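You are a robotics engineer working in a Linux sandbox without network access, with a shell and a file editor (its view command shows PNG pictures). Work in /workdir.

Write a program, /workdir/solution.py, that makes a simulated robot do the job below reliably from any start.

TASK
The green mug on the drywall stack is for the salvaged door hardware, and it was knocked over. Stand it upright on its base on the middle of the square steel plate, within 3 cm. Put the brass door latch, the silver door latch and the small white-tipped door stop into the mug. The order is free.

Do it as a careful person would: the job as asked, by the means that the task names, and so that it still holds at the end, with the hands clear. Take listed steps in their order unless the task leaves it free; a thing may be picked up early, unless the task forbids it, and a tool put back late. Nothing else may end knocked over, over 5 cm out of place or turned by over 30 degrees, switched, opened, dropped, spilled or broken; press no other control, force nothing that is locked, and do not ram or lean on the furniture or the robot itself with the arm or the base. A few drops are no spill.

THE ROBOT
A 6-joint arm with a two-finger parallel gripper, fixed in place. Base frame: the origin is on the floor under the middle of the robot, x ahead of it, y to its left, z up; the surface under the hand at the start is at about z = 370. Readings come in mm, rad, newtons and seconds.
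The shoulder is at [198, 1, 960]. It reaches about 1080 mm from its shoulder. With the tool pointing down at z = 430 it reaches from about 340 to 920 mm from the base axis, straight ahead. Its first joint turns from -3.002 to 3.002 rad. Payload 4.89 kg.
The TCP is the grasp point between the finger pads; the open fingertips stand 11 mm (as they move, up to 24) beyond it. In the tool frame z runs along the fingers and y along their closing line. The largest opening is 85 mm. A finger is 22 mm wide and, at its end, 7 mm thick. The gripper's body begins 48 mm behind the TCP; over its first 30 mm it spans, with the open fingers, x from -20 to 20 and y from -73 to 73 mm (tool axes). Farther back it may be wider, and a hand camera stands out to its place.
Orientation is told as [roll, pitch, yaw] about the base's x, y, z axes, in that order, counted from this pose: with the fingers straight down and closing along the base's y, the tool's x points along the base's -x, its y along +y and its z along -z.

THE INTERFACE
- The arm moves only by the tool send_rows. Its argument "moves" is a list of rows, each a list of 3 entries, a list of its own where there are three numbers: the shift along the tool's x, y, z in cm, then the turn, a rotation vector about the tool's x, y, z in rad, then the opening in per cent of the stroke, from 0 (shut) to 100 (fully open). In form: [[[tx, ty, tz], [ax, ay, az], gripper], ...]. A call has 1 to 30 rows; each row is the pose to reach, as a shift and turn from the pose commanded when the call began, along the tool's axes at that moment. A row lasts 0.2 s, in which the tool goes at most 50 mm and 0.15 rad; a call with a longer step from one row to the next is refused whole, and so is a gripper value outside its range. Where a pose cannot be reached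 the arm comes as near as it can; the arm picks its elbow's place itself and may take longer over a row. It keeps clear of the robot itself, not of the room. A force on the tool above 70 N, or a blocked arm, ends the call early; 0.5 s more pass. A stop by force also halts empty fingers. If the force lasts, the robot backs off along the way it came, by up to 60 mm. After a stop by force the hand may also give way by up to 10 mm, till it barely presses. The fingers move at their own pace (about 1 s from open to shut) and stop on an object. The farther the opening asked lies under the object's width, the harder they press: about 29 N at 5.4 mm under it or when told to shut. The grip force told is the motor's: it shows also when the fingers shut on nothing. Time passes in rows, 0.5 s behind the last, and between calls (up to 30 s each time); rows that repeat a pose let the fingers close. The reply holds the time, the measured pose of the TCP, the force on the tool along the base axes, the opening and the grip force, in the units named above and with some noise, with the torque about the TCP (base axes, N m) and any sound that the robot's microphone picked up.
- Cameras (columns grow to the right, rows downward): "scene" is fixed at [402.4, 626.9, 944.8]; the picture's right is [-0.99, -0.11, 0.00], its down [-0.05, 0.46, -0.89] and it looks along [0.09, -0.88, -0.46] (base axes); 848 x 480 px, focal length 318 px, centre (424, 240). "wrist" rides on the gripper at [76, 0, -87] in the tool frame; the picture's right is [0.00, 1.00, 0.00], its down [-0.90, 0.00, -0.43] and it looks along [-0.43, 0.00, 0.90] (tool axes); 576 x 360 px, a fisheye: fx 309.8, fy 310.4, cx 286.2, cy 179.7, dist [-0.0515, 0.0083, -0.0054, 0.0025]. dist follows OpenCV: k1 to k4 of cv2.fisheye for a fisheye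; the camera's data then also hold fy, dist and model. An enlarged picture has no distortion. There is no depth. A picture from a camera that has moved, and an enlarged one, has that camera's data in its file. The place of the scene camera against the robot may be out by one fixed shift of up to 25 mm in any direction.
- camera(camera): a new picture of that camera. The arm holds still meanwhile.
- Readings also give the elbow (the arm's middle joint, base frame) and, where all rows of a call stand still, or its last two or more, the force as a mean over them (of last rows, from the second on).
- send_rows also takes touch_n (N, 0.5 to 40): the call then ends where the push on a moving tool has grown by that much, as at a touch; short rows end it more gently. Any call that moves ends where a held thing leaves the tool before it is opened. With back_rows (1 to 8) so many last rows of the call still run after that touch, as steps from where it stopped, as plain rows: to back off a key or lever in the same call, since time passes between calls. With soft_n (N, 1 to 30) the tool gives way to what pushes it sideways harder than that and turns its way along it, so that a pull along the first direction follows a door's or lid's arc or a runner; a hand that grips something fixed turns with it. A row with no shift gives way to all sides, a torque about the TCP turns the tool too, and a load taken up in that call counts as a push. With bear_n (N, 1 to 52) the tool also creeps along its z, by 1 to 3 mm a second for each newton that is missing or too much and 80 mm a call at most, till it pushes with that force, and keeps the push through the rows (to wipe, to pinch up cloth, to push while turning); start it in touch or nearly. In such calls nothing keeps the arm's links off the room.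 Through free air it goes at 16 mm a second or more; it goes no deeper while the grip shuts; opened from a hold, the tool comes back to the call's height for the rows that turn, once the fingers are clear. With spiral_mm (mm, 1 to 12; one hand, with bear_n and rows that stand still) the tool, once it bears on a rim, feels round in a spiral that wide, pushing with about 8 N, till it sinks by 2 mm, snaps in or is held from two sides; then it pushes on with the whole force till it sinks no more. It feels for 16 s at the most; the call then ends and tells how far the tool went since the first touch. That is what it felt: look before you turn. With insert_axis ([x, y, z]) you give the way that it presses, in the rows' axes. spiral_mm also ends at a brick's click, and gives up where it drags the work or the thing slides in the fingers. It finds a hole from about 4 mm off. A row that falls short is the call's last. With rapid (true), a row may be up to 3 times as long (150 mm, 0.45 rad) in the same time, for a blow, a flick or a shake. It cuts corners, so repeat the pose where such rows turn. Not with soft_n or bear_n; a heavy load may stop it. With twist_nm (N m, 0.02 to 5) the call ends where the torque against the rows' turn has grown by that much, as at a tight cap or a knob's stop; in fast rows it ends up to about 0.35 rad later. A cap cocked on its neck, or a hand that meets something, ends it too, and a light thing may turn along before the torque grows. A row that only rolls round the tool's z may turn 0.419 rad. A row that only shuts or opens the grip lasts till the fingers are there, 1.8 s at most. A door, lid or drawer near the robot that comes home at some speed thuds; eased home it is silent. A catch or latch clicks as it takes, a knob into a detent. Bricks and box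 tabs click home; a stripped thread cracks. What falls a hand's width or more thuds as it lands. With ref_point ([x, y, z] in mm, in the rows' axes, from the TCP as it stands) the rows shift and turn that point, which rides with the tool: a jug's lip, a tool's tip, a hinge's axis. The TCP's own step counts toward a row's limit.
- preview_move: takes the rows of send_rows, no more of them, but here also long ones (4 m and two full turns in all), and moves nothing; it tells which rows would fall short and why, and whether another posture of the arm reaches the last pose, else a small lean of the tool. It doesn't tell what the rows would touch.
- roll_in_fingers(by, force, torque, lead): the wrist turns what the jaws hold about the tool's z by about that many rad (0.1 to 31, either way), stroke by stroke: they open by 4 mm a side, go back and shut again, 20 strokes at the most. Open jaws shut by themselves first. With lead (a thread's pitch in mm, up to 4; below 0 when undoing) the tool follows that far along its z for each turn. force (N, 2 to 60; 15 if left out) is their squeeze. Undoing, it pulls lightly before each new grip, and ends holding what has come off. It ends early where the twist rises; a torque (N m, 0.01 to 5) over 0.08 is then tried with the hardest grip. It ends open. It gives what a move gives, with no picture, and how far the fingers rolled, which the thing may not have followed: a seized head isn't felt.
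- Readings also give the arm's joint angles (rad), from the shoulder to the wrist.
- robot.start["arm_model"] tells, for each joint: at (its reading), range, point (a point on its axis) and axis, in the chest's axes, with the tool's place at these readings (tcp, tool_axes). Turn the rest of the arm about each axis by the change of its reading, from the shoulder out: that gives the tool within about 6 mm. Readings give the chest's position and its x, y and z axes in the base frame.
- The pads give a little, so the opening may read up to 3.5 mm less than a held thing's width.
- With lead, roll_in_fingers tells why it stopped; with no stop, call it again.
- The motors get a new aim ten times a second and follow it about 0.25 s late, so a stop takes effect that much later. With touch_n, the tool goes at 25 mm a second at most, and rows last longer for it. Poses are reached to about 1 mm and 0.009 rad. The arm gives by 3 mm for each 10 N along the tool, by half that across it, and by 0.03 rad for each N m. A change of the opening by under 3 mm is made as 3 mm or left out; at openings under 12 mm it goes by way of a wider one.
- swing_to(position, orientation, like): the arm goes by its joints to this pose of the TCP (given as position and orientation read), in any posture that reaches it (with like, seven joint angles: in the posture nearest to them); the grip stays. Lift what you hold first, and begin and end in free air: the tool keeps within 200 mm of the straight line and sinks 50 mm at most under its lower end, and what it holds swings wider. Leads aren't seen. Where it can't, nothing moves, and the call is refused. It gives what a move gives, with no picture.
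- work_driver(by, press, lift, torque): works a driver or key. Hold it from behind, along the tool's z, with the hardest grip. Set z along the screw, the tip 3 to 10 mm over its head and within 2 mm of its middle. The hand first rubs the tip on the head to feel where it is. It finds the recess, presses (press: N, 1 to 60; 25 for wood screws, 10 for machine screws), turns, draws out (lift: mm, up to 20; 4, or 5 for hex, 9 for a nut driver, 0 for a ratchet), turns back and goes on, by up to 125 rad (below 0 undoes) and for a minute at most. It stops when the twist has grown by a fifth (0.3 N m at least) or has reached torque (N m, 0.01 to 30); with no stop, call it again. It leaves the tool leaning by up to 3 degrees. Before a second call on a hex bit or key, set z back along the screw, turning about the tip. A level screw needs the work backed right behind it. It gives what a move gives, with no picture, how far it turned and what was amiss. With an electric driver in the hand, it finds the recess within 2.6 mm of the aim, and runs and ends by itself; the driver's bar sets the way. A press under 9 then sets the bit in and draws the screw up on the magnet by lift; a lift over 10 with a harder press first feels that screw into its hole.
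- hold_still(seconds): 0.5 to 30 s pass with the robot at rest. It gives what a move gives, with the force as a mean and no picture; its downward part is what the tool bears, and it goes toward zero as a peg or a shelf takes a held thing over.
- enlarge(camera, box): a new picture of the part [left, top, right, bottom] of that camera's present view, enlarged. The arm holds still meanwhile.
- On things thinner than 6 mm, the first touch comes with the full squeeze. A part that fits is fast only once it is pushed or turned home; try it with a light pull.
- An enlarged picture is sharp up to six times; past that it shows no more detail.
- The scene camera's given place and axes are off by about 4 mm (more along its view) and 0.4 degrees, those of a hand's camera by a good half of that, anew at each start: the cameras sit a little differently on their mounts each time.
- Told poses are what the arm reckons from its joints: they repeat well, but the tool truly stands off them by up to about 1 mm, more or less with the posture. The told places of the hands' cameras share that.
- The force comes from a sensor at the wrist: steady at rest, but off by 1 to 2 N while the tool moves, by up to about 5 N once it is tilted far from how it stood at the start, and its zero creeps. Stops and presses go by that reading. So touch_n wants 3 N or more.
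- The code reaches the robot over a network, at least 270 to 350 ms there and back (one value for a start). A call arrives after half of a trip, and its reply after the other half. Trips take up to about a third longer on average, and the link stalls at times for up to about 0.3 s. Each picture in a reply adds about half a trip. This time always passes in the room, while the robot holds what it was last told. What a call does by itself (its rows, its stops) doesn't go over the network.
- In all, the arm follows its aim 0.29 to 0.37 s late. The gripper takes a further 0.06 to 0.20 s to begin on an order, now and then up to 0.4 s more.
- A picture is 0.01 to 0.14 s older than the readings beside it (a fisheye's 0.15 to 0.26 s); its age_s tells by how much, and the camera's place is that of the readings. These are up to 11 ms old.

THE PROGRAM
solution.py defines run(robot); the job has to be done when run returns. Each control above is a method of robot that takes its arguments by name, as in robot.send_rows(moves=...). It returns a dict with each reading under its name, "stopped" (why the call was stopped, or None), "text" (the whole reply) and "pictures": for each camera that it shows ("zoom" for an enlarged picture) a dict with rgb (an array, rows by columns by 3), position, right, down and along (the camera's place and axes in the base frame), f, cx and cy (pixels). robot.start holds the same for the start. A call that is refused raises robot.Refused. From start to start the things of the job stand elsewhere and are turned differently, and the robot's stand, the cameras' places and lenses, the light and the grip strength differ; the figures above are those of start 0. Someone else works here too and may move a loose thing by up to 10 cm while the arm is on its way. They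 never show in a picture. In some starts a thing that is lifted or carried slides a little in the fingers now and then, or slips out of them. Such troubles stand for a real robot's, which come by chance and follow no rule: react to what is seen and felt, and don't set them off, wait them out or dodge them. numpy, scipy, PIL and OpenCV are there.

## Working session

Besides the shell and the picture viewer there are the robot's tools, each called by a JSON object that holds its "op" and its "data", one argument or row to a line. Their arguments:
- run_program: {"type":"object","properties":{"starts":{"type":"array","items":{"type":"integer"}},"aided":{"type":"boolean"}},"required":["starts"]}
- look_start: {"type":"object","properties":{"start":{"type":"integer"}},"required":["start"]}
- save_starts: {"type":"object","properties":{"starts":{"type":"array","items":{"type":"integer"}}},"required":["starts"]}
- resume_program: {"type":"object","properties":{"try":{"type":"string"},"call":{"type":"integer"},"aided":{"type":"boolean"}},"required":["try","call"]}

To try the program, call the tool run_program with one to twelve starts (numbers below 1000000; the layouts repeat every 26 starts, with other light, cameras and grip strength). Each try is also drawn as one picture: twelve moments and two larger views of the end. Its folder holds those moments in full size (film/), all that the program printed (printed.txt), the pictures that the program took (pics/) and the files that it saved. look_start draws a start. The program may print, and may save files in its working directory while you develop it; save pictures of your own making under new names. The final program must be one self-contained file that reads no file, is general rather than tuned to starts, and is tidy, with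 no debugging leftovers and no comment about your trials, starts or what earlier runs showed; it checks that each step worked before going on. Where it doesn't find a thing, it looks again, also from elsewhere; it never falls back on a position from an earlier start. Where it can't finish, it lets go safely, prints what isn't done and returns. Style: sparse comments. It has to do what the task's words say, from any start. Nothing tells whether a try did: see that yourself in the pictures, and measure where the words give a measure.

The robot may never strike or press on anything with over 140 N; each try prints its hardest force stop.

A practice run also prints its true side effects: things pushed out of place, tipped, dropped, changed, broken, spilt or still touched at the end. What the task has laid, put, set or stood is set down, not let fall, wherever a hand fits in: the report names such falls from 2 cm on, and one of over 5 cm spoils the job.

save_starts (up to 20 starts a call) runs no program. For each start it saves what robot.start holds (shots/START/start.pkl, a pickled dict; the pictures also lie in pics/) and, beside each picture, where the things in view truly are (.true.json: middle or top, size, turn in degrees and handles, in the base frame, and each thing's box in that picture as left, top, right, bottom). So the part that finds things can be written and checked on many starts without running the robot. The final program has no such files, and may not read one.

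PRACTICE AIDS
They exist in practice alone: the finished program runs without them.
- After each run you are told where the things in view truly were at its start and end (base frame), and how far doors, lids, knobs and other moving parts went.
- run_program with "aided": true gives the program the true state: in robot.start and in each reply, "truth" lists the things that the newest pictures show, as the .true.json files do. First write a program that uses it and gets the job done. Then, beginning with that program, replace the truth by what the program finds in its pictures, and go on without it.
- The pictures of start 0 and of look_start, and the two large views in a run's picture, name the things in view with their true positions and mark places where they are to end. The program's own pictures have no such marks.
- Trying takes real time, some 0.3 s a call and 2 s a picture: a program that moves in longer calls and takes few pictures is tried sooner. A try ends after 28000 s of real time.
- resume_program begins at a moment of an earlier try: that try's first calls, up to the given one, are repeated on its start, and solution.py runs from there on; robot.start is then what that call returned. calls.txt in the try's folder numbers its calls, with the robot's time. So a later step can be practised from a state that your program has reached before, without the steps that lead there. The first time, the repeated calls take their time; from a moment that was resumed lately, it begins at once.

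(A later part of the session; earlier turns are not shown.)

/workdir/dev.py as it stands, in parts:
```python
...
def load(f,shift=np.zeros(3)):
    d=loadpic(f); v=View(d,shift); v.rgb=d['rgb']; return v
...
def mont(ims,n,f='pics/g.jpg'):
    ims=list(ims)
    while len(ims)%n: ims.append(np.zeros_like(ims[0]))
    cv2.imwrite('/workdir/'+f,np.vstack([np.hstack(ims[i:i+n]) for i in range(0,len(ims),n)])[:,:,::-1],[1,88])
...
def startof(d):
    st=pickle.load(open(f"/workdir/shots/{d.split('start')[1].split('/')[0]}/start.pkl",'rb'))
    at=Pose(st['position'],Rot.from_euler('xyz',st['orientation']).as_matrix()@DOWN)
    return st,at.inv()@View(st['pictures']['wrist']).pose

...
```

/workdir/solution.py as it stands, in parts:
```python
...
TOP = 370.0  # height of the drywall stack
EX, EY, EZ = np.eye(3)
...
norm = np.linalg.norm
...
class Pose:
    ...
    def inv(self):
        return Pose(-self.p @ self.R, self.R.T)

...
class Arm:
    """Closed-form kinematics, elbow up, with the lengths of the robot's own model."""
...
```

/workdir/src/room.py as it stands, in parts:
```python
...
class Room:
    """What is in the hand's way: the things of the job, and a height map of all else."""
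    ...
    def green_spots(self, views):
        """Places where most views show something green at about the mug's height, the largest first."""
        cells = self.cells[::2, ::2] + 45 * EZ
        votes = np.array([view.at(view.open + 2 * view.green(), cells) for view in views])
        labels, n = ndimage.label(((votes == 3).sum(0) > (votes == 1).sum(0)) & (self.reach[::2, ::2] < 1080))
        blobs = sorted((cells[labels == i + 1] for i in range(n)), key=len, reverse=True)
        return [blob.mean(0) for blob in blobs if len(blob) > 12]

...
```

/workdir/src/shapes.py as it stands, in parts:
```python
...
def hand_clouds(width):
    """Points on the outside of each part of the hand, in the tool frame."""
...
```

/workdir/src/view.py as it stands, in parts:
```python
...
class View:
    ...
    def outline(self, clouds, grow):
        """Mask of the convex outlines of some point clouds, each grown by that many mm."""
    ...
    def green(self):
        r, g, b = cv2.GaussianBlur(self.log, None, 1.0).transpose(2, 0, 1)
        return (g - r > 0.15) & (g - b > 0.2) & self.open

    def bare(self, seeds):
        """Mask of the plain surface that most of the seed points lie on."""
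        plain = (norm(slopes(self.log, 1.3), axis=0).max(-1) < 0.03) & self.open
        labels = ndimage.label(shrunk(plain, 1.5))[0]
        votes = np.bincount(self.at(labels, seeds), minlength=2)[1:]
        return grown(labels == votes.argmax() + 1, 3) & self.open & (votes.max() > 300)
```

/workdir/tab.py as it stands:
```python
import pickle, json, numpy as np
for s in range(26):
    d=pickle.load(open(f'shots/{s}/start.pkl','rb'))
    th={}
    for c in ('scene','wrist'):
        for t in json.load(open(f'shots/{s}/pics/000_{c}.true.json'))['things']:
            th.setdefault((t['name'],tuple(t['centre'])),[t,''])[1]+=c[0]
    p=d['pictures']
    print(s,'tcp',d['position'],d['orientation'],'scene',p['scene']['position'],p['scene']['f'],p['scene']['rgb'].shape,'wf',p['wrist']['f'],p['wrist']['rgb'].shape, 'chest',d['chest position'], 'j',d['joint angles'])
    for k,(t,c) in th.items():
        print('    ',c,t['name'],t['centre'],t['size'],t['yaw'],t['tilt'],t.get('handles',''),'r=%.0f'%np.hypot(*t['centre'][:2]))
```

```bash
cd /workdir && cat src/hand.py src/e3.py src/e4.py dev.py t15.py
```

```text
# ---------------------------------------------------------------- the hand

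class Hand:
    """Moves the tool along paths that keep clear of what is known of the room."""

    def __init__(self, robot, room):
        self.robot, self.room, self.arm = robot, room, Arm(robot.start)
        self.asked = OPEN
        self.held = self.hold = None
        self.read(robot.start)

    def read(self, reply):
        self.at = Pose(reply["position"], Rot.from_euler("xyz", reply["orientation"]).as_matrix() @ DOWN)
        self.width, self.force = reply["width"], np.array(reply["ft_force"])
        return reply

    def clearance(self, pose, width=None, load=None, skip=()):
        """Least distance of hand, load and arm from the room; below 0 where the pose is out of reach."""
        if self.arm.slack(pose) < 0.015:
            return -100.0
        if load is None and self.held:
            load = self.held, self.hold
        pts = hand_points(min(self.width, OPEN) if width is None else width)
        if load:
            pts, skip = np.vstack([pts, load[1](load[0].shape.skin)]), (*skip, load[0])
        return min(self.room.distance(pose(pts), skip), self.room.distance(self.arm.links(pose), skip) - 55)

    def follow(self, poses, **options):
        """Sends the poses as rows. Returns False where a touch that was asked for ended them."""
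        for i in range(0, len(poses), 30):
            here, grip = self.at.inv(), min(100.0, self.asked / OPEN * 100)
            steps = [here @ pose for pose in poses[i:i + 30]]
            rows = [[(s.p / 10).tolist(), Rot.from_matrix(s.R).as_rotvec().tolist(), grip] for s in steps]
            reply = self.read(self.robot.send_rows(moves=rows, **options))
            log("rows", len(rows), options, (self.at.p - poses[min(i + 29, len(poses) - 1)].p).round(1), reply["stopped"] and reply["stopped"][:40], self.force, self.width)
            if self.held and self.width < 3:
                lost, self.held = self.held, None
                lost.pose = None
                raise Trouble(f"the {lost.name} slipped out of the fingers")
            if reply["stopped"]:
                if "touch_n" in options:
                    return False
                raise Trouble(f"the arm was stopped: {reply['stopped']}")
        return True

    def pace(self, path, step, swing):
        """Spaces rows along a path, easing in and out."""
        path = [self.at] + path
        cost = np.cumsum([0] + [max(np.divide(a.gap(b), (step, swing))) + 1e-9 for a, b in zip(path, path[1:])])
        n = int(cost[-1] + 2)
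        speed = np.minimum(1, np.minimum(np.arange(1, n + 1), np.arange(n, 0, -1)) * 0.4)
        marks = np.interp(np.cumsum(speed) / speed.sum() * cost[-1], cost, np.arange(len(path)))
        legs = np.minimum(marks.astype(int), len(path) - 2)
        return [path[i].toward(path[i + 1], m - i) for i, m in zip(legs, marks)]

    def move(self, goal, step=15.0):
        self.follow(self.pace([goal], step, 0.1))

    def feel(self, goal, newtons, step=2.0):
        """Goes slowly to the goal. Returns True if something was touched on the way."""
        return not self.follow(line(self.at, goal, step, 0.02), touch_n=newtons)

    def route(self, start, goal, margin=18.0, **what):
        """The lowest clear way up, across and down from start to goal, or None."""
        if min(self.arm.slack(start), self.arm.slack(goal)) < 0:
            return None
        a, b = self.arm.wrist_angles(start), self.arm.wrist_angles(goal)
        ends = [min(margin, self.clearance(end, **what) - 1.5) for end in (start, goal)]
        n = int(max(norm(goal.p - start.p) / 20, np.abs(b - a).sum() / 0.15)) + 2
        t = np.linspace(0, 1, n + 1)[:, None]
        straight = start.p + (goal.p - start.p) * t
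        radius = self.arm.reach(start.p) + (self.arm.reach(goal.p) - self.arm.reach(start.p)) * t
        outward = unit((straight - self.arm.base) * [1, 1, 0])
        around = (self.arm.base + radius * outward) * [1, 1, 0] + straight * EZ
        inward = straight - 100 * np.sin(np.pi * t) * outward
        low = min(start.p[2], goal.p[2])
        for height, track in product(low + np.array([0, 15, 30, 50, 75, 100, 140, 190, 260]), (straight, around, inward)):
            across = [self.arm.pose_at(np.array([x, y, max(z, height)]), a + (b - a) * s) for (x, y, z), s in zip(track, t)]
            rise, sink = line(start, across[0], 15), line(across[-1], goal, 15)
            checks = [(pose, min(margin, ends[0] + 4 * i, ends[1] + 4 * (n - i))) for i, pose in enumerate(across)]
            checks += [(pose, ends[0]) for pose in rise] + [(pose, ends[1]) for pose in sink]
            if all(self.clearance(pose, **what) >= need for pose, need in checks[2::5] + checks):
                return rise + across[1:] + sink
        return None

    def travel(self, goal):
        path = self.route(self.at, goal)
        if path is None:
            raise Trouble("found no clear way")
        self.follow(self.pace(path, *((25.0, 0.1) if self.held else (40.0, 0.125))))

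    def jaws(self, width):
        self.asked = width
        self.follow([self.at])

    def take(self, thing, width):
        """Shuts the fingers and checks that they stand at the thing's width."""
        self.jaws(0.0)
        if not width - 5 < self.width < width + 3:
            raise Trouble(f"missed the {thing.name}")
        hold = self.at.inv() @ thing.pose
        self.held, self.hold = thing, hold

    def let_go(self, width):
        thing, self.held = self.held, None
        thing.pose = self.at @ self.hold
        self.jaws(width)


def pointing(p, way, tilt, side):
    return Pose.facing(p, np.sin(tilt) * way - np.cos(tilt) * EZ, side * (np.cos(tilt) * way + np.sin(tilt) * EZ))


def settle(pose, width, gap=3.0):
    low = pose(hand_points(width))[:, 2].min()
    return pose + EZ * max(0, TOP + gap - low)


class Exp:
    def __init__(self, robot):
        np.set_printoptions(precision=2, suppress=True, linewidth=150)
        self.robot = robot
        self.room = Room()
        self.h = Hand(robot, self.room)
        self.mug, self.stop, self.plate = Thing('mug', MUG), Thing('stop', STOP), Thing('plate', PLATE)
        self.latches = []
        for t in robot.start['truth']:
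            c, yaw = np.array(t['centre']), rad(t['yaw'])
            if t['name'] == 'mug':
                x = unit(np.array(t['handles'][0]) - c); x = heading(yaw) * np.cos(0.48) - EZ * np.sin(0.48)
                self.mug.pose = Pose.facing(c - 19 * x, heading(yaw + np.pi / 2), x)
                box = Thing('box', Shape(Box((-55, 55), (-35, 35), (-42, 42))))
                box.pose = Pose(self.mug.pose.p - self.mug.pose.z * 92 - heading(yaw) * 12, turn(EZ, yaw))
            if t['name'] == 'door stop': self.stop.pose = Pose(c)
            if t['name'].startswith('square'): self.plate.pose = Pose(c, turn(EZ, yaw))
            if t['name'] == 'door latch':
                l = Thing('latch', LATCH); l.pose = Pose.facing(c, heading(yaw) + 0.02 * EZ, EZ); self.latches.append(l)
        self.room.things = [self.mug, self.stop, self.plate, box] + self.latches

    def weigh(self):
        pass

    def truth(self):
        r = self.robot.camera(camera='wrist')
        print('   ', '; '.join(f"{t['name']} {t['centre']} y{t.get('yaw')} t{t.get('tilt')}" for t in r['truth'] if t['name'][:4] in ('mug', 'door')))

    def pick(self, thing, grasps, opening, width, back=50):
        h = self.h
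        for g in grasps:
            pre = g + -back * g.z
            if h.clearance(g, opening, skip=[thing]) > 2 and h.clearance(pre, opening) > 5 and h.arm.slack(g) > 0.02: break
        else: raise Trouble('no grasp')
        print('grasp', thing.name, g.p, g.z, g.x, h.clearance(g, opening))
        h.asked = opening
        h.travel(pre)
        h.move(g + -20 * g.z); h.feel(g, 6, 3); self.weigh()
        h.take(thing, width); self.weigh()
        h.move(h.at + 25 * EZ); self.weigh(); self.truth()

    def put(self, targets, opening, back=50):
        h = self.h
        for t in targets:
            g = t @ h.hold.inv()
            if h.clearance(g + 4 * EZ) > 2 and h.arm.slack(g) > 0.02 and h.route(h.at, g + 20 * EZ): break
        else: raise Trouble('no place')
        h.travel(g + 20 * EZ); h.move(g + 6 * EZ); h.feel(g + -5 * EZ, 4, 1.2)
        print('down at', h.at.p - g.p)
        thing = h.held; h.let_go(opening); thing.pose = t; h.move(h.at + -back * h.at.z); self.truth()

    def peek(self):
        h = self.h
        c = self.mug.pose.p
        az = h.arm.outward(c)
        h.asked = 85
        h.travel(pointing(c + 150 * EZ + 22 * heading(az), heading(az), -0.445, -1))
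        self.robot.enlarge(camera='wrist', box=[206, 100, 366, 260]); self.truth()

    def insert(self, target, opening, over=1.0):
        h = self.h
        thing = h.held
        g = target @ h.hold.inv()
        up = self.mug.pose.p[2] + RIM + 20 - target(thing.shape.skin)[:, 2].min()
        stop = 0
        while min(MUG.distance(self.mug.pose.inv()((g + stop * EZ)(hand_points(w)))).min() for w in (opening, h.width)) < 1.5: stop += 1
        print('insert', thing.name, 'short by', stop, 'clear', h.clearance(g + stop * EZ, skip=[self.mug]), h.arm.slack(g))
        h.travel(g + up * EZ); self.truth()
        t = h.feel(g + (stop if stop else -over) * EZ, 4, 2.5)
        print('touched', t, 'down at', h.at.p - g.p); self.truth()
        h.let_go(opening); thing.pose = None
        h.move(h.at + 12 * unit(EZ - h.at.z), 6); h.move(h.at + 50 * EZ)
        self.peek()



    def refresh(self, thing, near):
        r = self.robot.camera(camera='scene')
        t = min((t for t in r['truth'] if t['name'] == 'door latch'), key=lambda t: norm(np.array(t['centre']) - near))
        print('refresh', t)
        thing.pose = Pose.facing(t['centre'], heading(rad(t['yaw'])) + 0.02 * EZ, EZ)

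    def again(self, thing, step):
        for _ in range(3):
            try:
                return step()
            except Trouble as t:
                print('TROUBLE', t)
                self.h.jaws(44); self.h.move(self.h.at + 40 * EZ)
                self.refresh(thing, self.h.at.p)


def run(robot):
    E = Exp(robot); h = E.h; mug = E.mug
    d = -mug.pose.z
    E.pick(mug, [pointing(mug.pose.p - d * 22.5 + 3 * EZ, d, rad(45), s) for s in (-1, 1)], 85, 78)
    spot = np.array([620, 260, TOP + RIM])
    E.put([Pose(spot, turn(EZ, rad(a))) for a in (0, 30, -30, 60, -60, 90, -90, 120, 150, 180)], 85)
    e = heading(h.arm.outward(spot) + np.pi / 2)
    floor = mug.pose.p + FLOOR * EZ
    s = E.stop
    E.pick(s, [pointing(s.pose.p + EZ * (27 - 10 + tip(14)), -e, 0, k) for k in (1, -1)], 36, 14)
    E.insert(Pose(floor + 27 * EZ - 13 * e, s.pose.R), 20)
    a, b = E.latches
    spot2 = np.array([560, 90, TOP + 12])

    def first():
        if a.pose.z @ e < 0.9:
            E.pick(a, [settle(pointing(a.pose.p + EZ * 10, unit(a.pose.z * [1, 1, 0]), 0, k), 22) for k in (1, -1)], 44, 22)
            E.put([Pose.facing(spot2, e + 0.02 * EZ, EZ)], 40)
        w = unit(a.pose.z * [1, 1, 0])
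        g = pointing(a.pose.p - 24 * w, w, rad(55), 1); g = settle(g + g.z * (8 - tip(22)), 22)
        E.pick(a, [g], 44, 22)
        lean = rad(9)
        ax = -(np.cos(lean) * EZ + np.sin(lean) * e)
        E.insert(Pose.facing(floor - 4 * e - 37 * ax + 1.5 * EZ, ax, e), 27)
    E.again(a, first)

    def second():
        way = -unit(b.pose.z * [1, 1, 0]); t = rad(20)
        gs = []
        for k in (1, -1):
            g = settle(pointing(b.pose.p - EZ * 10, way, t, k), 14)
            pts = b.pose.inv()(g(np.vstack([f.skin(3) for f in fingers(14)])))
            gs.append(g + way * (pts[pts[:, 0] < 13, 2].min() - FACE))
        E.pick(b, gs, 32, 14)
        f = heading(bearing(e) - rad(110))
        ax = unit(61 * EZ - 19 * f)
        targets = [Pose.facing(floor + 19 * f + 37 * ax + 16 * EZ, ax, k * w) for w in (f, e, np.cross(EZ, e)) for k in (1, -1)]
        targets = [t for t in targets if h.clearance(t @ h.hold.inv() + 100 * EZ) > 10 and h.clearance(t @ h.hold.inv(), skip=[mug]) > 10]
        E.insert(targets[0], 24)
    E.again(b, second)
    w = heading(h.arm.outward(E.plate.pose.p))
    E.pick(mug, [pointing(mug.pose.p + 28 * EZ, heading(bearing(mug.pose.x) + rad(a)), rad(33), -1) for a in (0, 20, -20, 40, -40)], 85, 78)
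    hz = unit(h.at.z * [1, 1, 0])
    E.put([Pose(E.plate.pose.p + 49 * EZ, turn(EZ, bearing(w) + rad(a) - bearing(hz)) @ mug.pose.R) for a in (0, -5, 5, -10, 10)], 85)
    robot.camera(camera='scene')


def run(robot):
    import json
    room = Room(); h = Hand(robot, room)
    lens = View(robot.start["pictures"]["wrist"])
    mount = h.at.inv() @ lens.pose

    def aim(eye, target, way):
        z = unit(target - eye)
        return Pose.facing(eye, z, np.cross(way, z)) @ mount.inv()

    def zoom(p, r):
        lens.pose = h.at @ mount
        c = lens.project(p); half = float(np.clip(r / norm(p - lens.pose.p) * lens.f[0], 24, 179))
        c = np.clip(c, half, lens.size - half)
        return robot.enlarge(camera="wrist", box=[int(v) for v in (*(c - half), *(c + half))])

    truth = {}
    def note(r):
        for t in r.get('truth', []):
            k = (t['name'], round(t['centre'][0] / 8), round(t['centre'][1] / 8))
            truth.setdefault(k, t)
    note(robot.start)
    sign = 1 if h.arm.outward(h.at.p) < 0 else -1
    for i, a in enumerate(sign * np.arange(-70, 71, 20)):
        w = heading(rad(a))
        eye = h.arm.base * [1, 1, 0] + (430, 370)[i % 2] * w + 950 * EZ
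        pitch = rad((8, 33)[i % 2])
        h.travel(aim(eye, eye + np.sin(pitch) * w - np.cos(pitch) * EZ, w))
        note(robot.camera(camera="wrist"))
        if i == 3:
            zoom(h.at(np.array([0, 42, 0.])), 28); zoom(h.at(np.array([0, -42, 0.])), 28)
    ts = [t for t in truth.values() if t['name'][:3] in ('mug', 'doo', 'squ')]
    for t in sorted(ts, key=lambda t: -sign * h.arm.outward(np.array(t['centre'], float))):
        p = np.array(t['centre'], float); w = heading(h.arm.outward(p))
        for pitch in rad([22, 5, -12]):
            g = aim(p + 360 * (EZ - np.tan(pitch) * w), p, w)
            if h.clearance(g) > 60 and h.arm.reach(g.p) > 330: break
        h.travel(g)
        note(robot.camera(camera="wrist"))
        zoom(p + np.append(np.random.uniform(-15, 15, 2), 0), 100)
    json.dump(list(truth.values()), open('truth.json', 'w'))
import json, glob, pickle, sys, time
for _f in ('kin','shapes','view','room','find'):
    try: exec(open(f'/workdir/src/{_f}.py').read())
    except FileNotFoundError: pass
np.set_printoptions(precision=2,suppress=True,linewidth=170)
def loadpic(f):
    d=json.load(open(f[:-4]+'.json')); d['rgb']=cv2.imread(f)[:,:,::-1].copy(); return d
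def load(f,shift=np.zeros(3)):
    d=loadpic(f); v=View(d,shift); v.rgb=d['rgb']; return v
def at_height(v,px,z):
    r=np.append((np.asarray(px)-v.c)/v.f,1)@v.pose.R.T; return v.pose.p+r*(z-v.pose.p[2])/r[2]
def mont(ims,n,f='pics/g.jpg'):
    ims=list(ims)
    while len(ims)%n: ims.append(np.zeros_like(ims[0]))
    cv2.imwrite('/workdir/'+f,np.vstack([np.hstack(ims[i:i+n]) for i in range(0,len(ims),n)])[:,:,::-1],[1,88])
def rests(shape):
    if shape is MUG:
        out=[Pose((0,0,RIM))]
        for s in (1,-1): out.append(Pose.facing((0,0,38.3),EX+0.016*EZ,s*np.cos(0.48)*EY-np.sin(0.48)*EZ))
        return out
    if shape is LATCH: return [Pose.facing((0,0,11.8),EX+0.028*EZ,EZ)]
    if shape is STOP: return [Pose((0,0,27)),Pose.facing((0,0,10),EX-0.125*EZ,EZ)]
    if shape is PLATE: return [Pose((0,0,1.5))]
def draw(v,shape,pose,im=None,col=(255,0,255)):
    im=v.rgb.copy() if im is None else im
    e=shape.edges(pose.inv()(v.pose.p),2.0)
    for p in v.project(pose(e[0])): cv2.circle(im,(int(p[0]*16),int(p[1]*16)),10,col,-1,cv2.LINE_AA,4)
    return im
names={'mug':MUG,'door latch':LATCH,'door stop':STOP,'square steel cover':PLATE}
def cases(pat='runs/01[01]_*'):
    for d in sorted(glob.glob(pat)):
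        truth=[t for t in json.load(open(d+'/truth.json')) if t['name'] in names]
        for f in sorted(glob.glob(d+'/pics/*zoom.png'))[2:]:
            v=load(f); c=at_height(v,v.c,385)
            yield f,v,min(truth,key=lambda t:norm(t['centre']-c))
def startof(d):
    st=pickle.load(open(f"/workdir/shots/{d.split('start')[1].split('/')[0]}/start.pkl",'rb'))
    at=Pose(st['position'],Rot.from_euler('xyz',st['orientation']).as_matrix()@DOWN)
    return st,at.inv()@View(st['pictures']['wrist']).pose

def showmap(room,spots=(),size=600):
    h=room.height; im=cv2.applyColorMap(np.uint8(np.clip(h/300*255,0,255)),cv2.COLORMAP_JET)[:,:,::-1].copy()
    im[h==0]=(60,60,60); im[(h==0)&room.stack]=(170,150,130); im[room.sides[-1]<0]//=3
    px=lambda p:tuple(int(a) for a in ((p-room.corner)[:2]/CELL)[::-1])
    for t in room.things:
        if t.pose:
            for p in t.pose(t.shape.skin): cv2.circle(im,px(p),0,(0,255,0),-1)
    for k,s in enumerate(spots): cv2.drawMarker(im,px(s),(255,255,255),0,5); cv2.putText(im,str(k),px(s+[0,12,0]),0,0.35,(255,255,255),1)
    cv2.circle(im,(300,300),3,(255,255,255),1)
    return im[270:,:]
from dev import *
cal=pickle.load(open('/tmp/cal2.pkl','rb')); fits=pickle.load(open('/tmp/fits.pkl','rb')); ims=[]
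for d in sorted(glob.glob('runs/01[01]_*'))[int(sys.argv[1]):int(sys.argv[2])]:
    st,mount=startof(d); views=[]
    for f in sorted(glob.glob(d+'/pics/*wrist.png'))[1:]:
        v=load(f); at=v.pose@mount.inv(); v.pose=v.pose+at.R@-cal[d]
        v.open&=~v.outline([at(c) for c in hand_clouds(85)],2.5); views.append(v)
    things=[]
    for f,t,o in fits:
        if f.startswith(d):
            th=Thing(t['name'],names[t['name']]); th.true=Pose(*o[t['name']][1:]); things.append(th)
    t0=time.time(); room=Room(Arm(st),things)
    g=room.green_spots(views[:8]); mug=[t for t in things if t.name=='mug'][0]; mug.pose=mug.true
    room.lay_out(views[:8],mug.pose.p); t1=time.time(); sp=room.strangers(); t2=time.time()
    print(d,len(g),(g[0]-mug.true.p)[:2].round(),len(sp),[(t.name[5:8],int(np.argmin([norm(s-t.true.p) for s in sp])),int(min(norm((s-t.true.p)[:2]) for s in sp))) for t in things if t is not mug],round(t1-t0,1),round(t2-t1,1))
    ims.append(showmap(room,sp))
    for v in views[8:]: room.add(v)
    for t in things: t.pose=t.true
    room.chart(); ims.append(showmap(room))
v=views[3]; im=v.rgb.copy(); im[~v.open]//=3; im[room.views[3][1],2]=255; cv2.imwrite('pics/h.jpg',im[:,:,::-1])
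mont([cv2.resize(i,None,fx=.8,fy=.8,interpolation=cv2.INTER_AREA) for i in ims],4)
```

```bash
cd /workdir && python tab.py | head -60; cat mock.py; ls runs; cat src/x_room.py
```

```text
0 tcp [198.4, -612.0, 866.3] [0.0, 0.0, 0.0] scene [402.4 626.9 944.8] 318.2 (480, 848, 3) wf 309.8 (360, 576, 3) chest [0.0, 0.2, 959.7] j [-1.564, 0.476, 0.0, 1.719, 2.196, 1.571, -1.564]
     sw mug [550.0, -355.0, 401.0] [116.0, 78.0, 95.0] 43.0 89 [[580.0, -316.0, 377.0]] r=655
     sw square steel cover [732.0, -98.0, 371.0] [100.0, 100.0, 3.0] -67.0 0  r=739
     sw door stop [444.0, -560.0, 397.0] [26.0, 26.0, 54.0] -167.0 0  r=715
     sw door latch [633.0, -183.0, 382.0] [74.0, 56.0, 25.0] -160.0 1  r=659
     sw door latch [234.0, -571.0, 382.0] [74.0, 56.0, 25.0] 104.0 1  r=617
1 tcp [473.8, -26.2, 907.7] [0.0, 0.0, 0.002] scene [  69.4 -491.3 1101.6] 365.0 (480, 848, 3) wf 309.8 (360, 576, 3) chest [-0.1, 0.1, 959.9] j [-0.393, -0.051, 0.0, 2.264, 2.213, 1.571, -0.394]
     sw mug [748.0, -249.0, 401.0] [116.0, 78.0, 95.0] 88.0 89 [[742.0, -200.0, 377.0]] r=788
     sw square steel cover [1003.0, -108.0, 371.0] [100.0, 100.0, 3.0] 86.0 0  r=1009
     sw door stop [627.0, -682.0, 397.0] [26.0, 26.0, 54.0] 44.0 0  r=926
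     sw door latch [421.0, 16.0, 382.0] [74.0, 56.0, 25.0] 107.0 1  r=421
     sw door latch [647.0, -349.0, 382.0] [74.0, 56.0, 25.0] -134.0 1  r=735
2 tcp [620.3, -67.7, 890.2] [0.0, 0.0, 0.0] scene [  49.9  478.  1102.6] 326.7 (480, 848, 3) wf 309.8 (360, 576, 3) chest [-0.2, 0.1, 960.2] j [-0.36, 0.316, 0.0, 1.888, 2.204, 1.571, -0.36]
     sw mug [668.0, -461.0, 401.0] [116.0, 78.0, 95.0] 43.0 89 [[697.0, -423.0, 377.0]] r=812
     sw square steel cover [875.0, -451.0, 371.0] [100.0, 100.0, 3.0] 45.0 0  r=984
     sw door stop [580.0, -742.0, 397.0] [26.0, 26.0, 54.0] 25.0 0  r=942
     sw door latch [534.0, -222.0, 382.0] [74.0, 56.0, 25.0] -44.0 1  r=578
     sw door latch [444.0, -376.0, 382.0] [74.0, 56.0, 25.0] 150.0 1  r=582
3 tcp [502.9, -341.1, 919.5] [0.0, -0.002, 0.001] scene [ 236.6 -507.4 1098.1] 257.4 (480, 848, 3) wf 309.8 (360, 576, 3) chest [-0.1, 0.1, 960.2] j [-0.899, 0.264, 0.0, 1.869, 2.133, 1.569, -0.899]
     sw mug [703.0, -508.0, 401.0] [116.0, 78.0, 95.0] 43.0 89 [[733.0, -469.0, 377.0]] r=867
     sw square steel cover [861.0, -148.0, 371.0] [100.0, 100.0, 3.0] -173.0 0  r=874
     sw door stop [565.0, -728.0, 397.0] [26.0, 26.0, 54.0] -74.0 0  r=922
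     sw door latch [595.0, -258.0, 382.0] [74.0, 56.0, 25.0] 166.0 1  r=649
     sw door latch [353.0, -670.0, 382.0] [74.0, 56.0, 25.0] 133.0 1  r=757
4 tcp [192.8, -597.1, 906.9] [0.0, 0.0, 0.0] scene [ 398.7  475.7 1107.2] 321.9 (480, 848, 3) wf 309.8 (360, 576, 3) chest [-0.1, -0.1, 959.9] j [-1.573, 0.391, 0.0, 1.726, 2.119, 1.571, -1.573]
     sw mug [748.0, -407.0, 401.0] [116.0, 78.0, 95.0] 88.0 89 [[742.0, -358.0, 377.0]] r=852
     sw square steel cover [987.0, -152.0, 371.0] [100.0, 100.0, 3.0] 38.0 0  r=999
     sw door stop [541.0, -724.0, 397.0] [26.0, 26.0, 54.0] -100.0 0  r=904
     sw door latch [640.0, -154.0, 382.0] [74.0, 56.0, 25.0] 160.0 1  r=658
     sw door latch [471.0, -474.0, 382.0] [74.0, 56.0, 25.0] -125.0 1  r=668
5 tcp [256.2, -529.3, 876.2] [0.002, 0.0, 0.0] scene [ 412.5  479.6 1106.2] 312.2 (480, 848, 3) wf 309.8 (360, 576, 3) chest [-0.1, -0.1, 960.0] j [-1.456, 0.337, 0.0, 1.901, 2.238, 1.571, -1.456]
     sw mug [655.0, -389.0, 401.0] [116.0, 78.0, 95.0] 43.0 89 [[684.0, -350.0, 377.0]] r=762
     sw square steel cover [688.0, -257.0, 371.0] [100.0, 100.0, 3.0] -178.0 0  r=734
     sw door stop [383.0, -447.0, 397.0] [26.0, 26.0, 54.0] -25.0 0  r=589
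     sw door latch [827.0, 63.0, 382.0] [74.0, 56.0, 25.0] 51.0 1  r=829
     sw door latch [463.0, -400.0, 382.0] [74.0, 56.0, 25.0] 104.0 1  r=612
6 tcp [238.3, -426.1, 910.1] [0.0, -0.002, 0.002] scene [ 393.8 -633.  1098. ] 274.2 (480, 848, 3) wf 309.8 (360, 576, 3) chest [0.0, -0.1, 959.9] j [-1.47, 0.061, 0.0, 2.143, 2.204, 1.569, -1.473]
     sw mug [629.0, -363.0, 401.0] [116.0, 78.0, 95.0] 43.0 89 [[658.0, -324.0, 377.0]] r=726
     sw square steel cover [827.0, -337.0, 371.0] [100.0, 100.0, 3.0] 175.0 0  r=893
     sw door stop [392.0, -387.0, 397.0] [26.0, 26.0, 54.0] -180.0 0  r=551
     sw door latch [762.0, -65.0, 382.0] [74.0, 56.0, 25.0] -34.0 1  r=765
     sw door latch [511.0, -468.0, 382.0] [74.0, 56.0, 25.0] -160.0 1  r=693
7 tcp [391.6, 255.4, 875.4] [-0.002, 0.002, 0.0] scene [ 396.9 -477.6 1103.7] 377.3 (480, 848, 3) wf 309.8 (360, 576, 3) chest [0.0, -0.1, 960.1] j [0.33, 0.024, 0.0, 2.297, 2.32, 1.571, 0.33]
     sw mug [678.0, 590.0, 401.0] [116.0, 78.0, 95.0] 133.0 89 [[639.0, 620.0, 377.0]] r=899
     sw square steel cover [529.0, 829.0, 371.0] [100.0, 100.0, 3.0] 113.0 0  r=983
     sw door stop [841.0, 477.0, 397.0] [26.0, 26.0, 54.0] -12.0 0  r=967
     sw door latch [395.0, 356.0, 382.0] [74.0, 56.0, 25.0] 113.0 1  r=532
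     sw door latch [544.0, 368.0, 382.0] [74.0, 56.0, 25.0] -129.0 1  r=657
8 tcp [454.9, -304.9, 939.0] [0.0, 0.0, 0.0] scene [  67.7 -484.6  945.4] 262.8 (480, 848, 3) wf 309.8 (360, 576, 3) chest [0.2, 0.1, 959.9] j [-0.93, 0.105, 0.0, 2.007, 2.11, 1.571, -0.929]
     sw mug [748.0, -182.0, 401.0] [116.0, 78.0, 95.0] 88.0 89 [[742.0, -134.0, 377.0]] r=770
     sw square steel cover [1013.0, 1.0, 371.0] [100.0, 100.0, 3.0] 87.0 0  r=1013
     sw door stop [684.0, -478.0, 397.0] [26.0, 26.0, 54.0] -60.0 0  r=834
     sw door latch [463.0, 251.0, 382.0] [74.0, 56.0, 25.0] -67.0 1  r=527
     sw door latch [441.0, -405.0, 382.0] [74.0, 56.0, 25.0] -110.0 1  r=599
9 tcp [256.3, -419.3, 850.0] [0.002, 0.002, 0.005] scene [  74.2 -501.7  946.9] 345.4 (480, 848, 3) wf 309.8 (360, 576, 3) chest [-0.0, -0.1, 960.0] j [-1.426, 0.178, 0.0, 2.21, 2.388, 1.573, -1.431]
     sw mug [789.0, -594.0, 401.0] [116.0, 78.0, 95.0] 43.0 89 [[819.0, -555.0, 377.0]] r=988
     sw square steel cover [870.0, -462.0, 371.0] [100.0, 100.0, 3.0] 17.0 0  r=985
     sw door stop [622.0, -607.0, 397.0] [26.0, 26.0, 54.0] 160.0 0  r=869
     sw door latch [818.0, -268.0, 382.0] [74.0, 56.0, 25.0] -42.0 1  r=861
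     sw door latch [544.0, -619.0, 382.0] [74.0, 56.0, 25.0] 131.0 1  r=824
"""kinematic stand-in for the robot, to shake out code errors"""
import pickle, json, sys, numpy as np, time
from scipy.spatial.transform import Rotation as Rot
import solution as S
class Robot:
    class Refused(Exception): pass
    def __init__(s,n):
        s.start=pickle.load(open(f'shots/{n}/start.pkl','rb'))
        s.start['truth']=json.load(open(f'shots/{n}/pics/000_scene.true.json'))['things']
        s.P=S.Pose(s.start['position'],S.DOWN); s.w=85.; s.widths=[78,14,22,22,14,78]; s.shut=False
    def rep(s): return dict(position=s.P.p,orientation=Rot.from_matrix(s.P.R@S.DOWN.T).as_euler('xyz'),width=s.w,ft_force=[0,0,0],moment=[0,0,0],grasp_force=0,stopped=None,truth=[])
    def send_rows(s,moves,**k):
        last=s.P
        for t,a,g in moves:
            P=s.P@S.Pose(np.array(t)*10,Rot.from_rotvec(a).as_matrix()); d=last.gap(P); assert d[0]<=50 and d[1]<=0.15,d; last=P
        s.P=P
        if g>0: s.w=g*.85; s.shut=False
        elif not s.shut: s.w=s.widths.pop(0); s.shut=True
        return s.rep()
    def hold_still(s,**k): return s.rep()
    camera=enlarge=hold_still
t=time.time(); S.run(Robot(int(sys.argv[1]))); print('time',time.time()-t)
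002_start1
004_start0
005_start9
006_start24
007_start24
008_start24
008_start50
010_start52
011_start53
011_start54
011_start55
011_start56
011_start57
011_start59
011_start60
011_start61
011_start64
011_start66
011_start67
011_start68


def log(*a):
    if a[4] is None and not a[2]: return
    print(*a)


class Room:
    def __init__(self):
        self.things = []

    def distance(self, pts, skip=()):
        d = min(pts[:, 2].min() - TOP, np.maximum(np.hypot(pts[:, 0], pts[:, 1]) - 170, pts[:, 2] - 1000).min())
        for thing in self.things:
            if thing.pose is not None and thing not in skip:
                near = pts[norm(pts - thing.pose.p, axis=1) < thing.shape.size + 80]
                if len(near):
                    d = min(d, thing.shape.distance(thing.pose.inv()(near)).min())
        return d
```

View /workdir/start0/pics/000_scene.png

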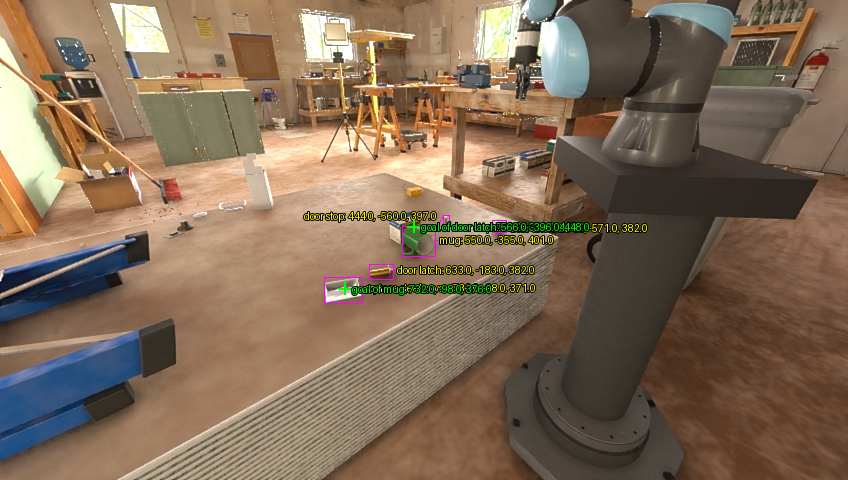

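```bash
cd /workdir && cat > t16.py <<'E'
from dev import *
cal=pickle.load(open('/tmp/cal2.pkl','rb')); fits=pickle.load(open('/tmp/fits.pkl','rb')); ims=[]
d='runs/011_start54'
st,mount=startof(d); views=[]
for f in sorted(glob.glob(d+'/pics/*wrist.png'))[1:9]:
    v=load(f); at=v.pose@mount.inv(); v.pose=v.pose+at.R@-cal[d]
    v.open&=~v.outline([at(c) for c in hand_clouds(85)],2.5); views.append(v)
room=Room(Arm(st),[]); g=room.green_spots(views); print(g)
seeds=room.cells[norm(room.cells-g[0]*[1,1,0]-TOP*EZ,axis=-1)<200]
for v in views:
    m=v.bare(seeds); im=v.rgb.copy(); im[~v.open]//=3; im[m,2]=255; ims.append(im); print(m.sum())
mont(ims,3)
E
python t16.py
```

```text
[]Traceback (most recent call last):
  File "/workdir/t16.py", line 9, in <module>
    seeds=room.cells[norm(room.cells-g[0]*[1,1,0]-TOP*EZ,axis=-1)<200]
                                     ~^^^
IndexError: list index out of range
```

```bash
cd /workdir && cat > t16.py <<'E'
from dev import *
cal=pickle.load(open('/tmp/cal2.pkl','rb')); fits=pickle.load(open('/tmp/fits.pkl','rb')); ims=[]
d='runs/011_start54'
st,mount=startof(d); views=[]
print(sorted(glob.glob(d+'/pics/*wrist.png')), cal[d])
for f in sorted(glob.glob(d+'/pics/*wrist.png'))[1:9]:
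    v=load(f); at=v.pose@mount.inv(); v.pose=v.pose+at.R@-cal[d]
    v.open&=~v.outline([at(c) for c in hand_clouds(85)],2.5); views.append(v)
for v in views:
    m=v.green(); im=v.rgb.copy(); im[~v.open]//=3; im[m,2]=255; ims.append(im); print(m.sum())
mont(ims,3)
E
python t16.py
```

```text
['runs/011_start54/pics/000_wrist.png', 'runs/011_start54/pics/002_wrist.png', 'runs/011_start54/pics/005_wrist.png', 'runs/011_start54/pics/007_wrist.png', 'runs/011_start54/pics/010_wrist.png', 'runs/011_start54/pics/014_wrist.png', 'runs/011_start54/pics/017_wrist.png', 'runs/011_start54/pics/019_wrist.png', 'runs/011_start54/pics/022_wrist.png', 'runs/011_start54/pics/025_wrist.png', 'runs/011_start54/pics/028_wrist.png', 'runs/011_start54/pics/032_wrist.png', 'runs/011_start54/pics/036_wrist.png', 'runs/011_start54/pics/039_wrist.png'] [-2.16  1.1   8.67]
110
0
0
0
0
0
0
0
```

View /workdir/pics/g.jpg

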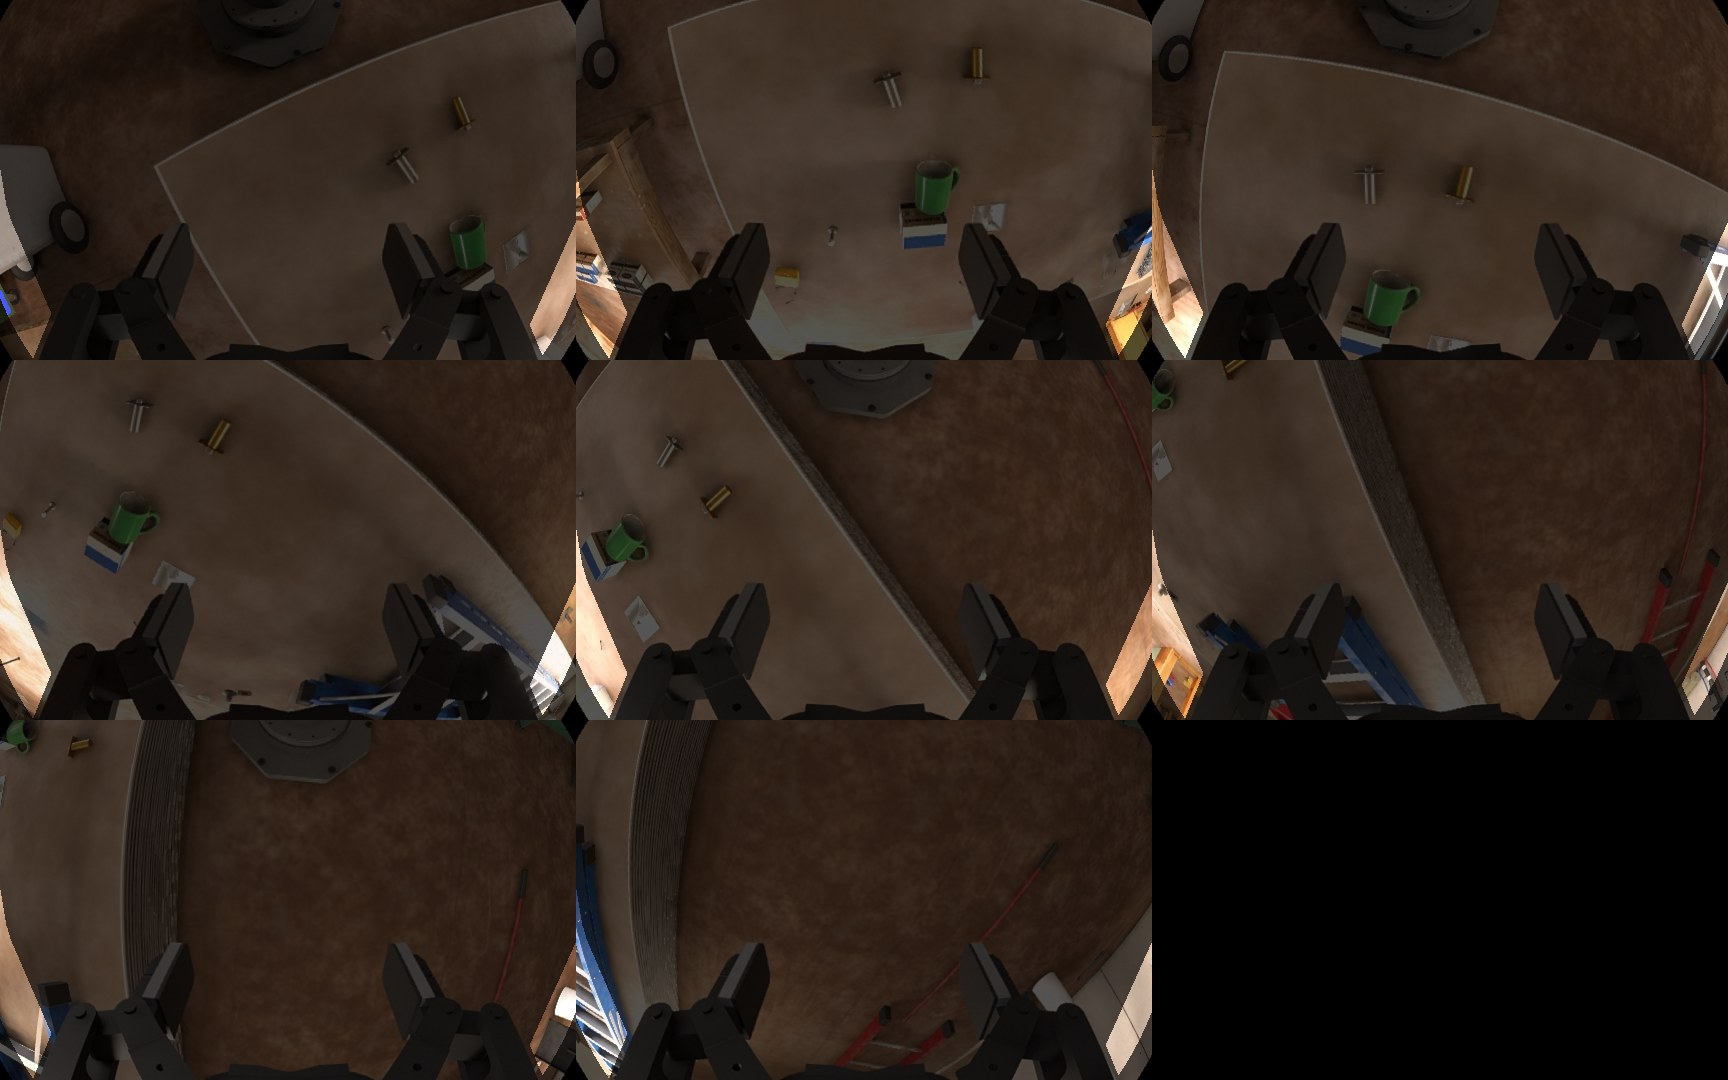

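```bash
cd /workdir && sed -i 's/for c in hand_clouds(85)\]/for c in hand_clouds(85)[:-3]]/' t15.py && python t15.py 0 13
```

```text
runs/010_start52 2 [10. -3.] 7 [('e s', 2, 4), ('lat', 1, 4), ('sto', 3, 1), ('lat', 0, 7)] 1.3 0.1
runs/011_start53 2 [15. -2.] 26 [('lat', 0, 6), ('e s', 6, 4), ('lat', 1, 6), ('sto', 5, 10)] 1.3 0.3
runs/011_start54 1 [ 15. -13.] 10 [('lat', 0, 8), ('e s', 3, 5), ('lat', 1, 3), ('sto', 2, 2)] 1.3 0.1
runs/011_start55 2 [ 14. -12.] 11 [('e s', 2, 3), ('lat', 0, 2), ('sto', 3, 2), ('lat', 1, 7)] 1.4 0.1
runs/011_start56 2 [9. 8.] 44 [('e s', 3, 0), ('lat', 0, 8), ('lat', 1, 11), ('sto', 2, 6)] 1.4 0.5
runs/011_start57 2 [12. -8.] 10 [('lat', 3, 4), ('e s', 2, 3), ('lat', 0, 9), ('sto', 1, 2)] 1.4 0.1
runs/011_start59 2 [ -966. -1465.] 14 [('sto', 2, 7), ('lat', 1, 13), ('lat', 0, 5), ('e s', 3, 5)] 1.3 0.1
runs/011_start60 1 [12.  4.] 13 [('lat', 1, 8), ('sto', 2, 3), ('e s', 5, 2), ('lat', 0, 6)] 1.3 0.1
runs/011_start61 1 [ 20. -21.] 10 [('lat', 1, 12), ('e s', 7, 5), ('sto', 2, 5), ('lat', 0, 5)] 1.2 0.1
runs/011_start64 1 [10.  5.] 9 [('lat', 1, 8), ('sto', 2, 4), ('e s', 4, 3), ('lat', 0, 5)] 1.4 0.1
runs/011_start66 2 [  9. -13.] 10 [('lat', 1, 5), ('e s', 2, 15), ('lat', 0, 8), ('sto', 3, 4)] 1.2 0.1
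runs/011_start67 2 [ -808. -1461.] 13 [('sto', 3, 4), ('lat', 0, 11), ('e s', 2, 3), ('lat', 1, 19)] 1.2 0.1
runs/011_start68 2 [17. -1.] 13 [('e s', 1, 7), ('lat', 0, 3), ('lat', 2, 12), ('sto', 2, 233)] 1.3 0.1
```

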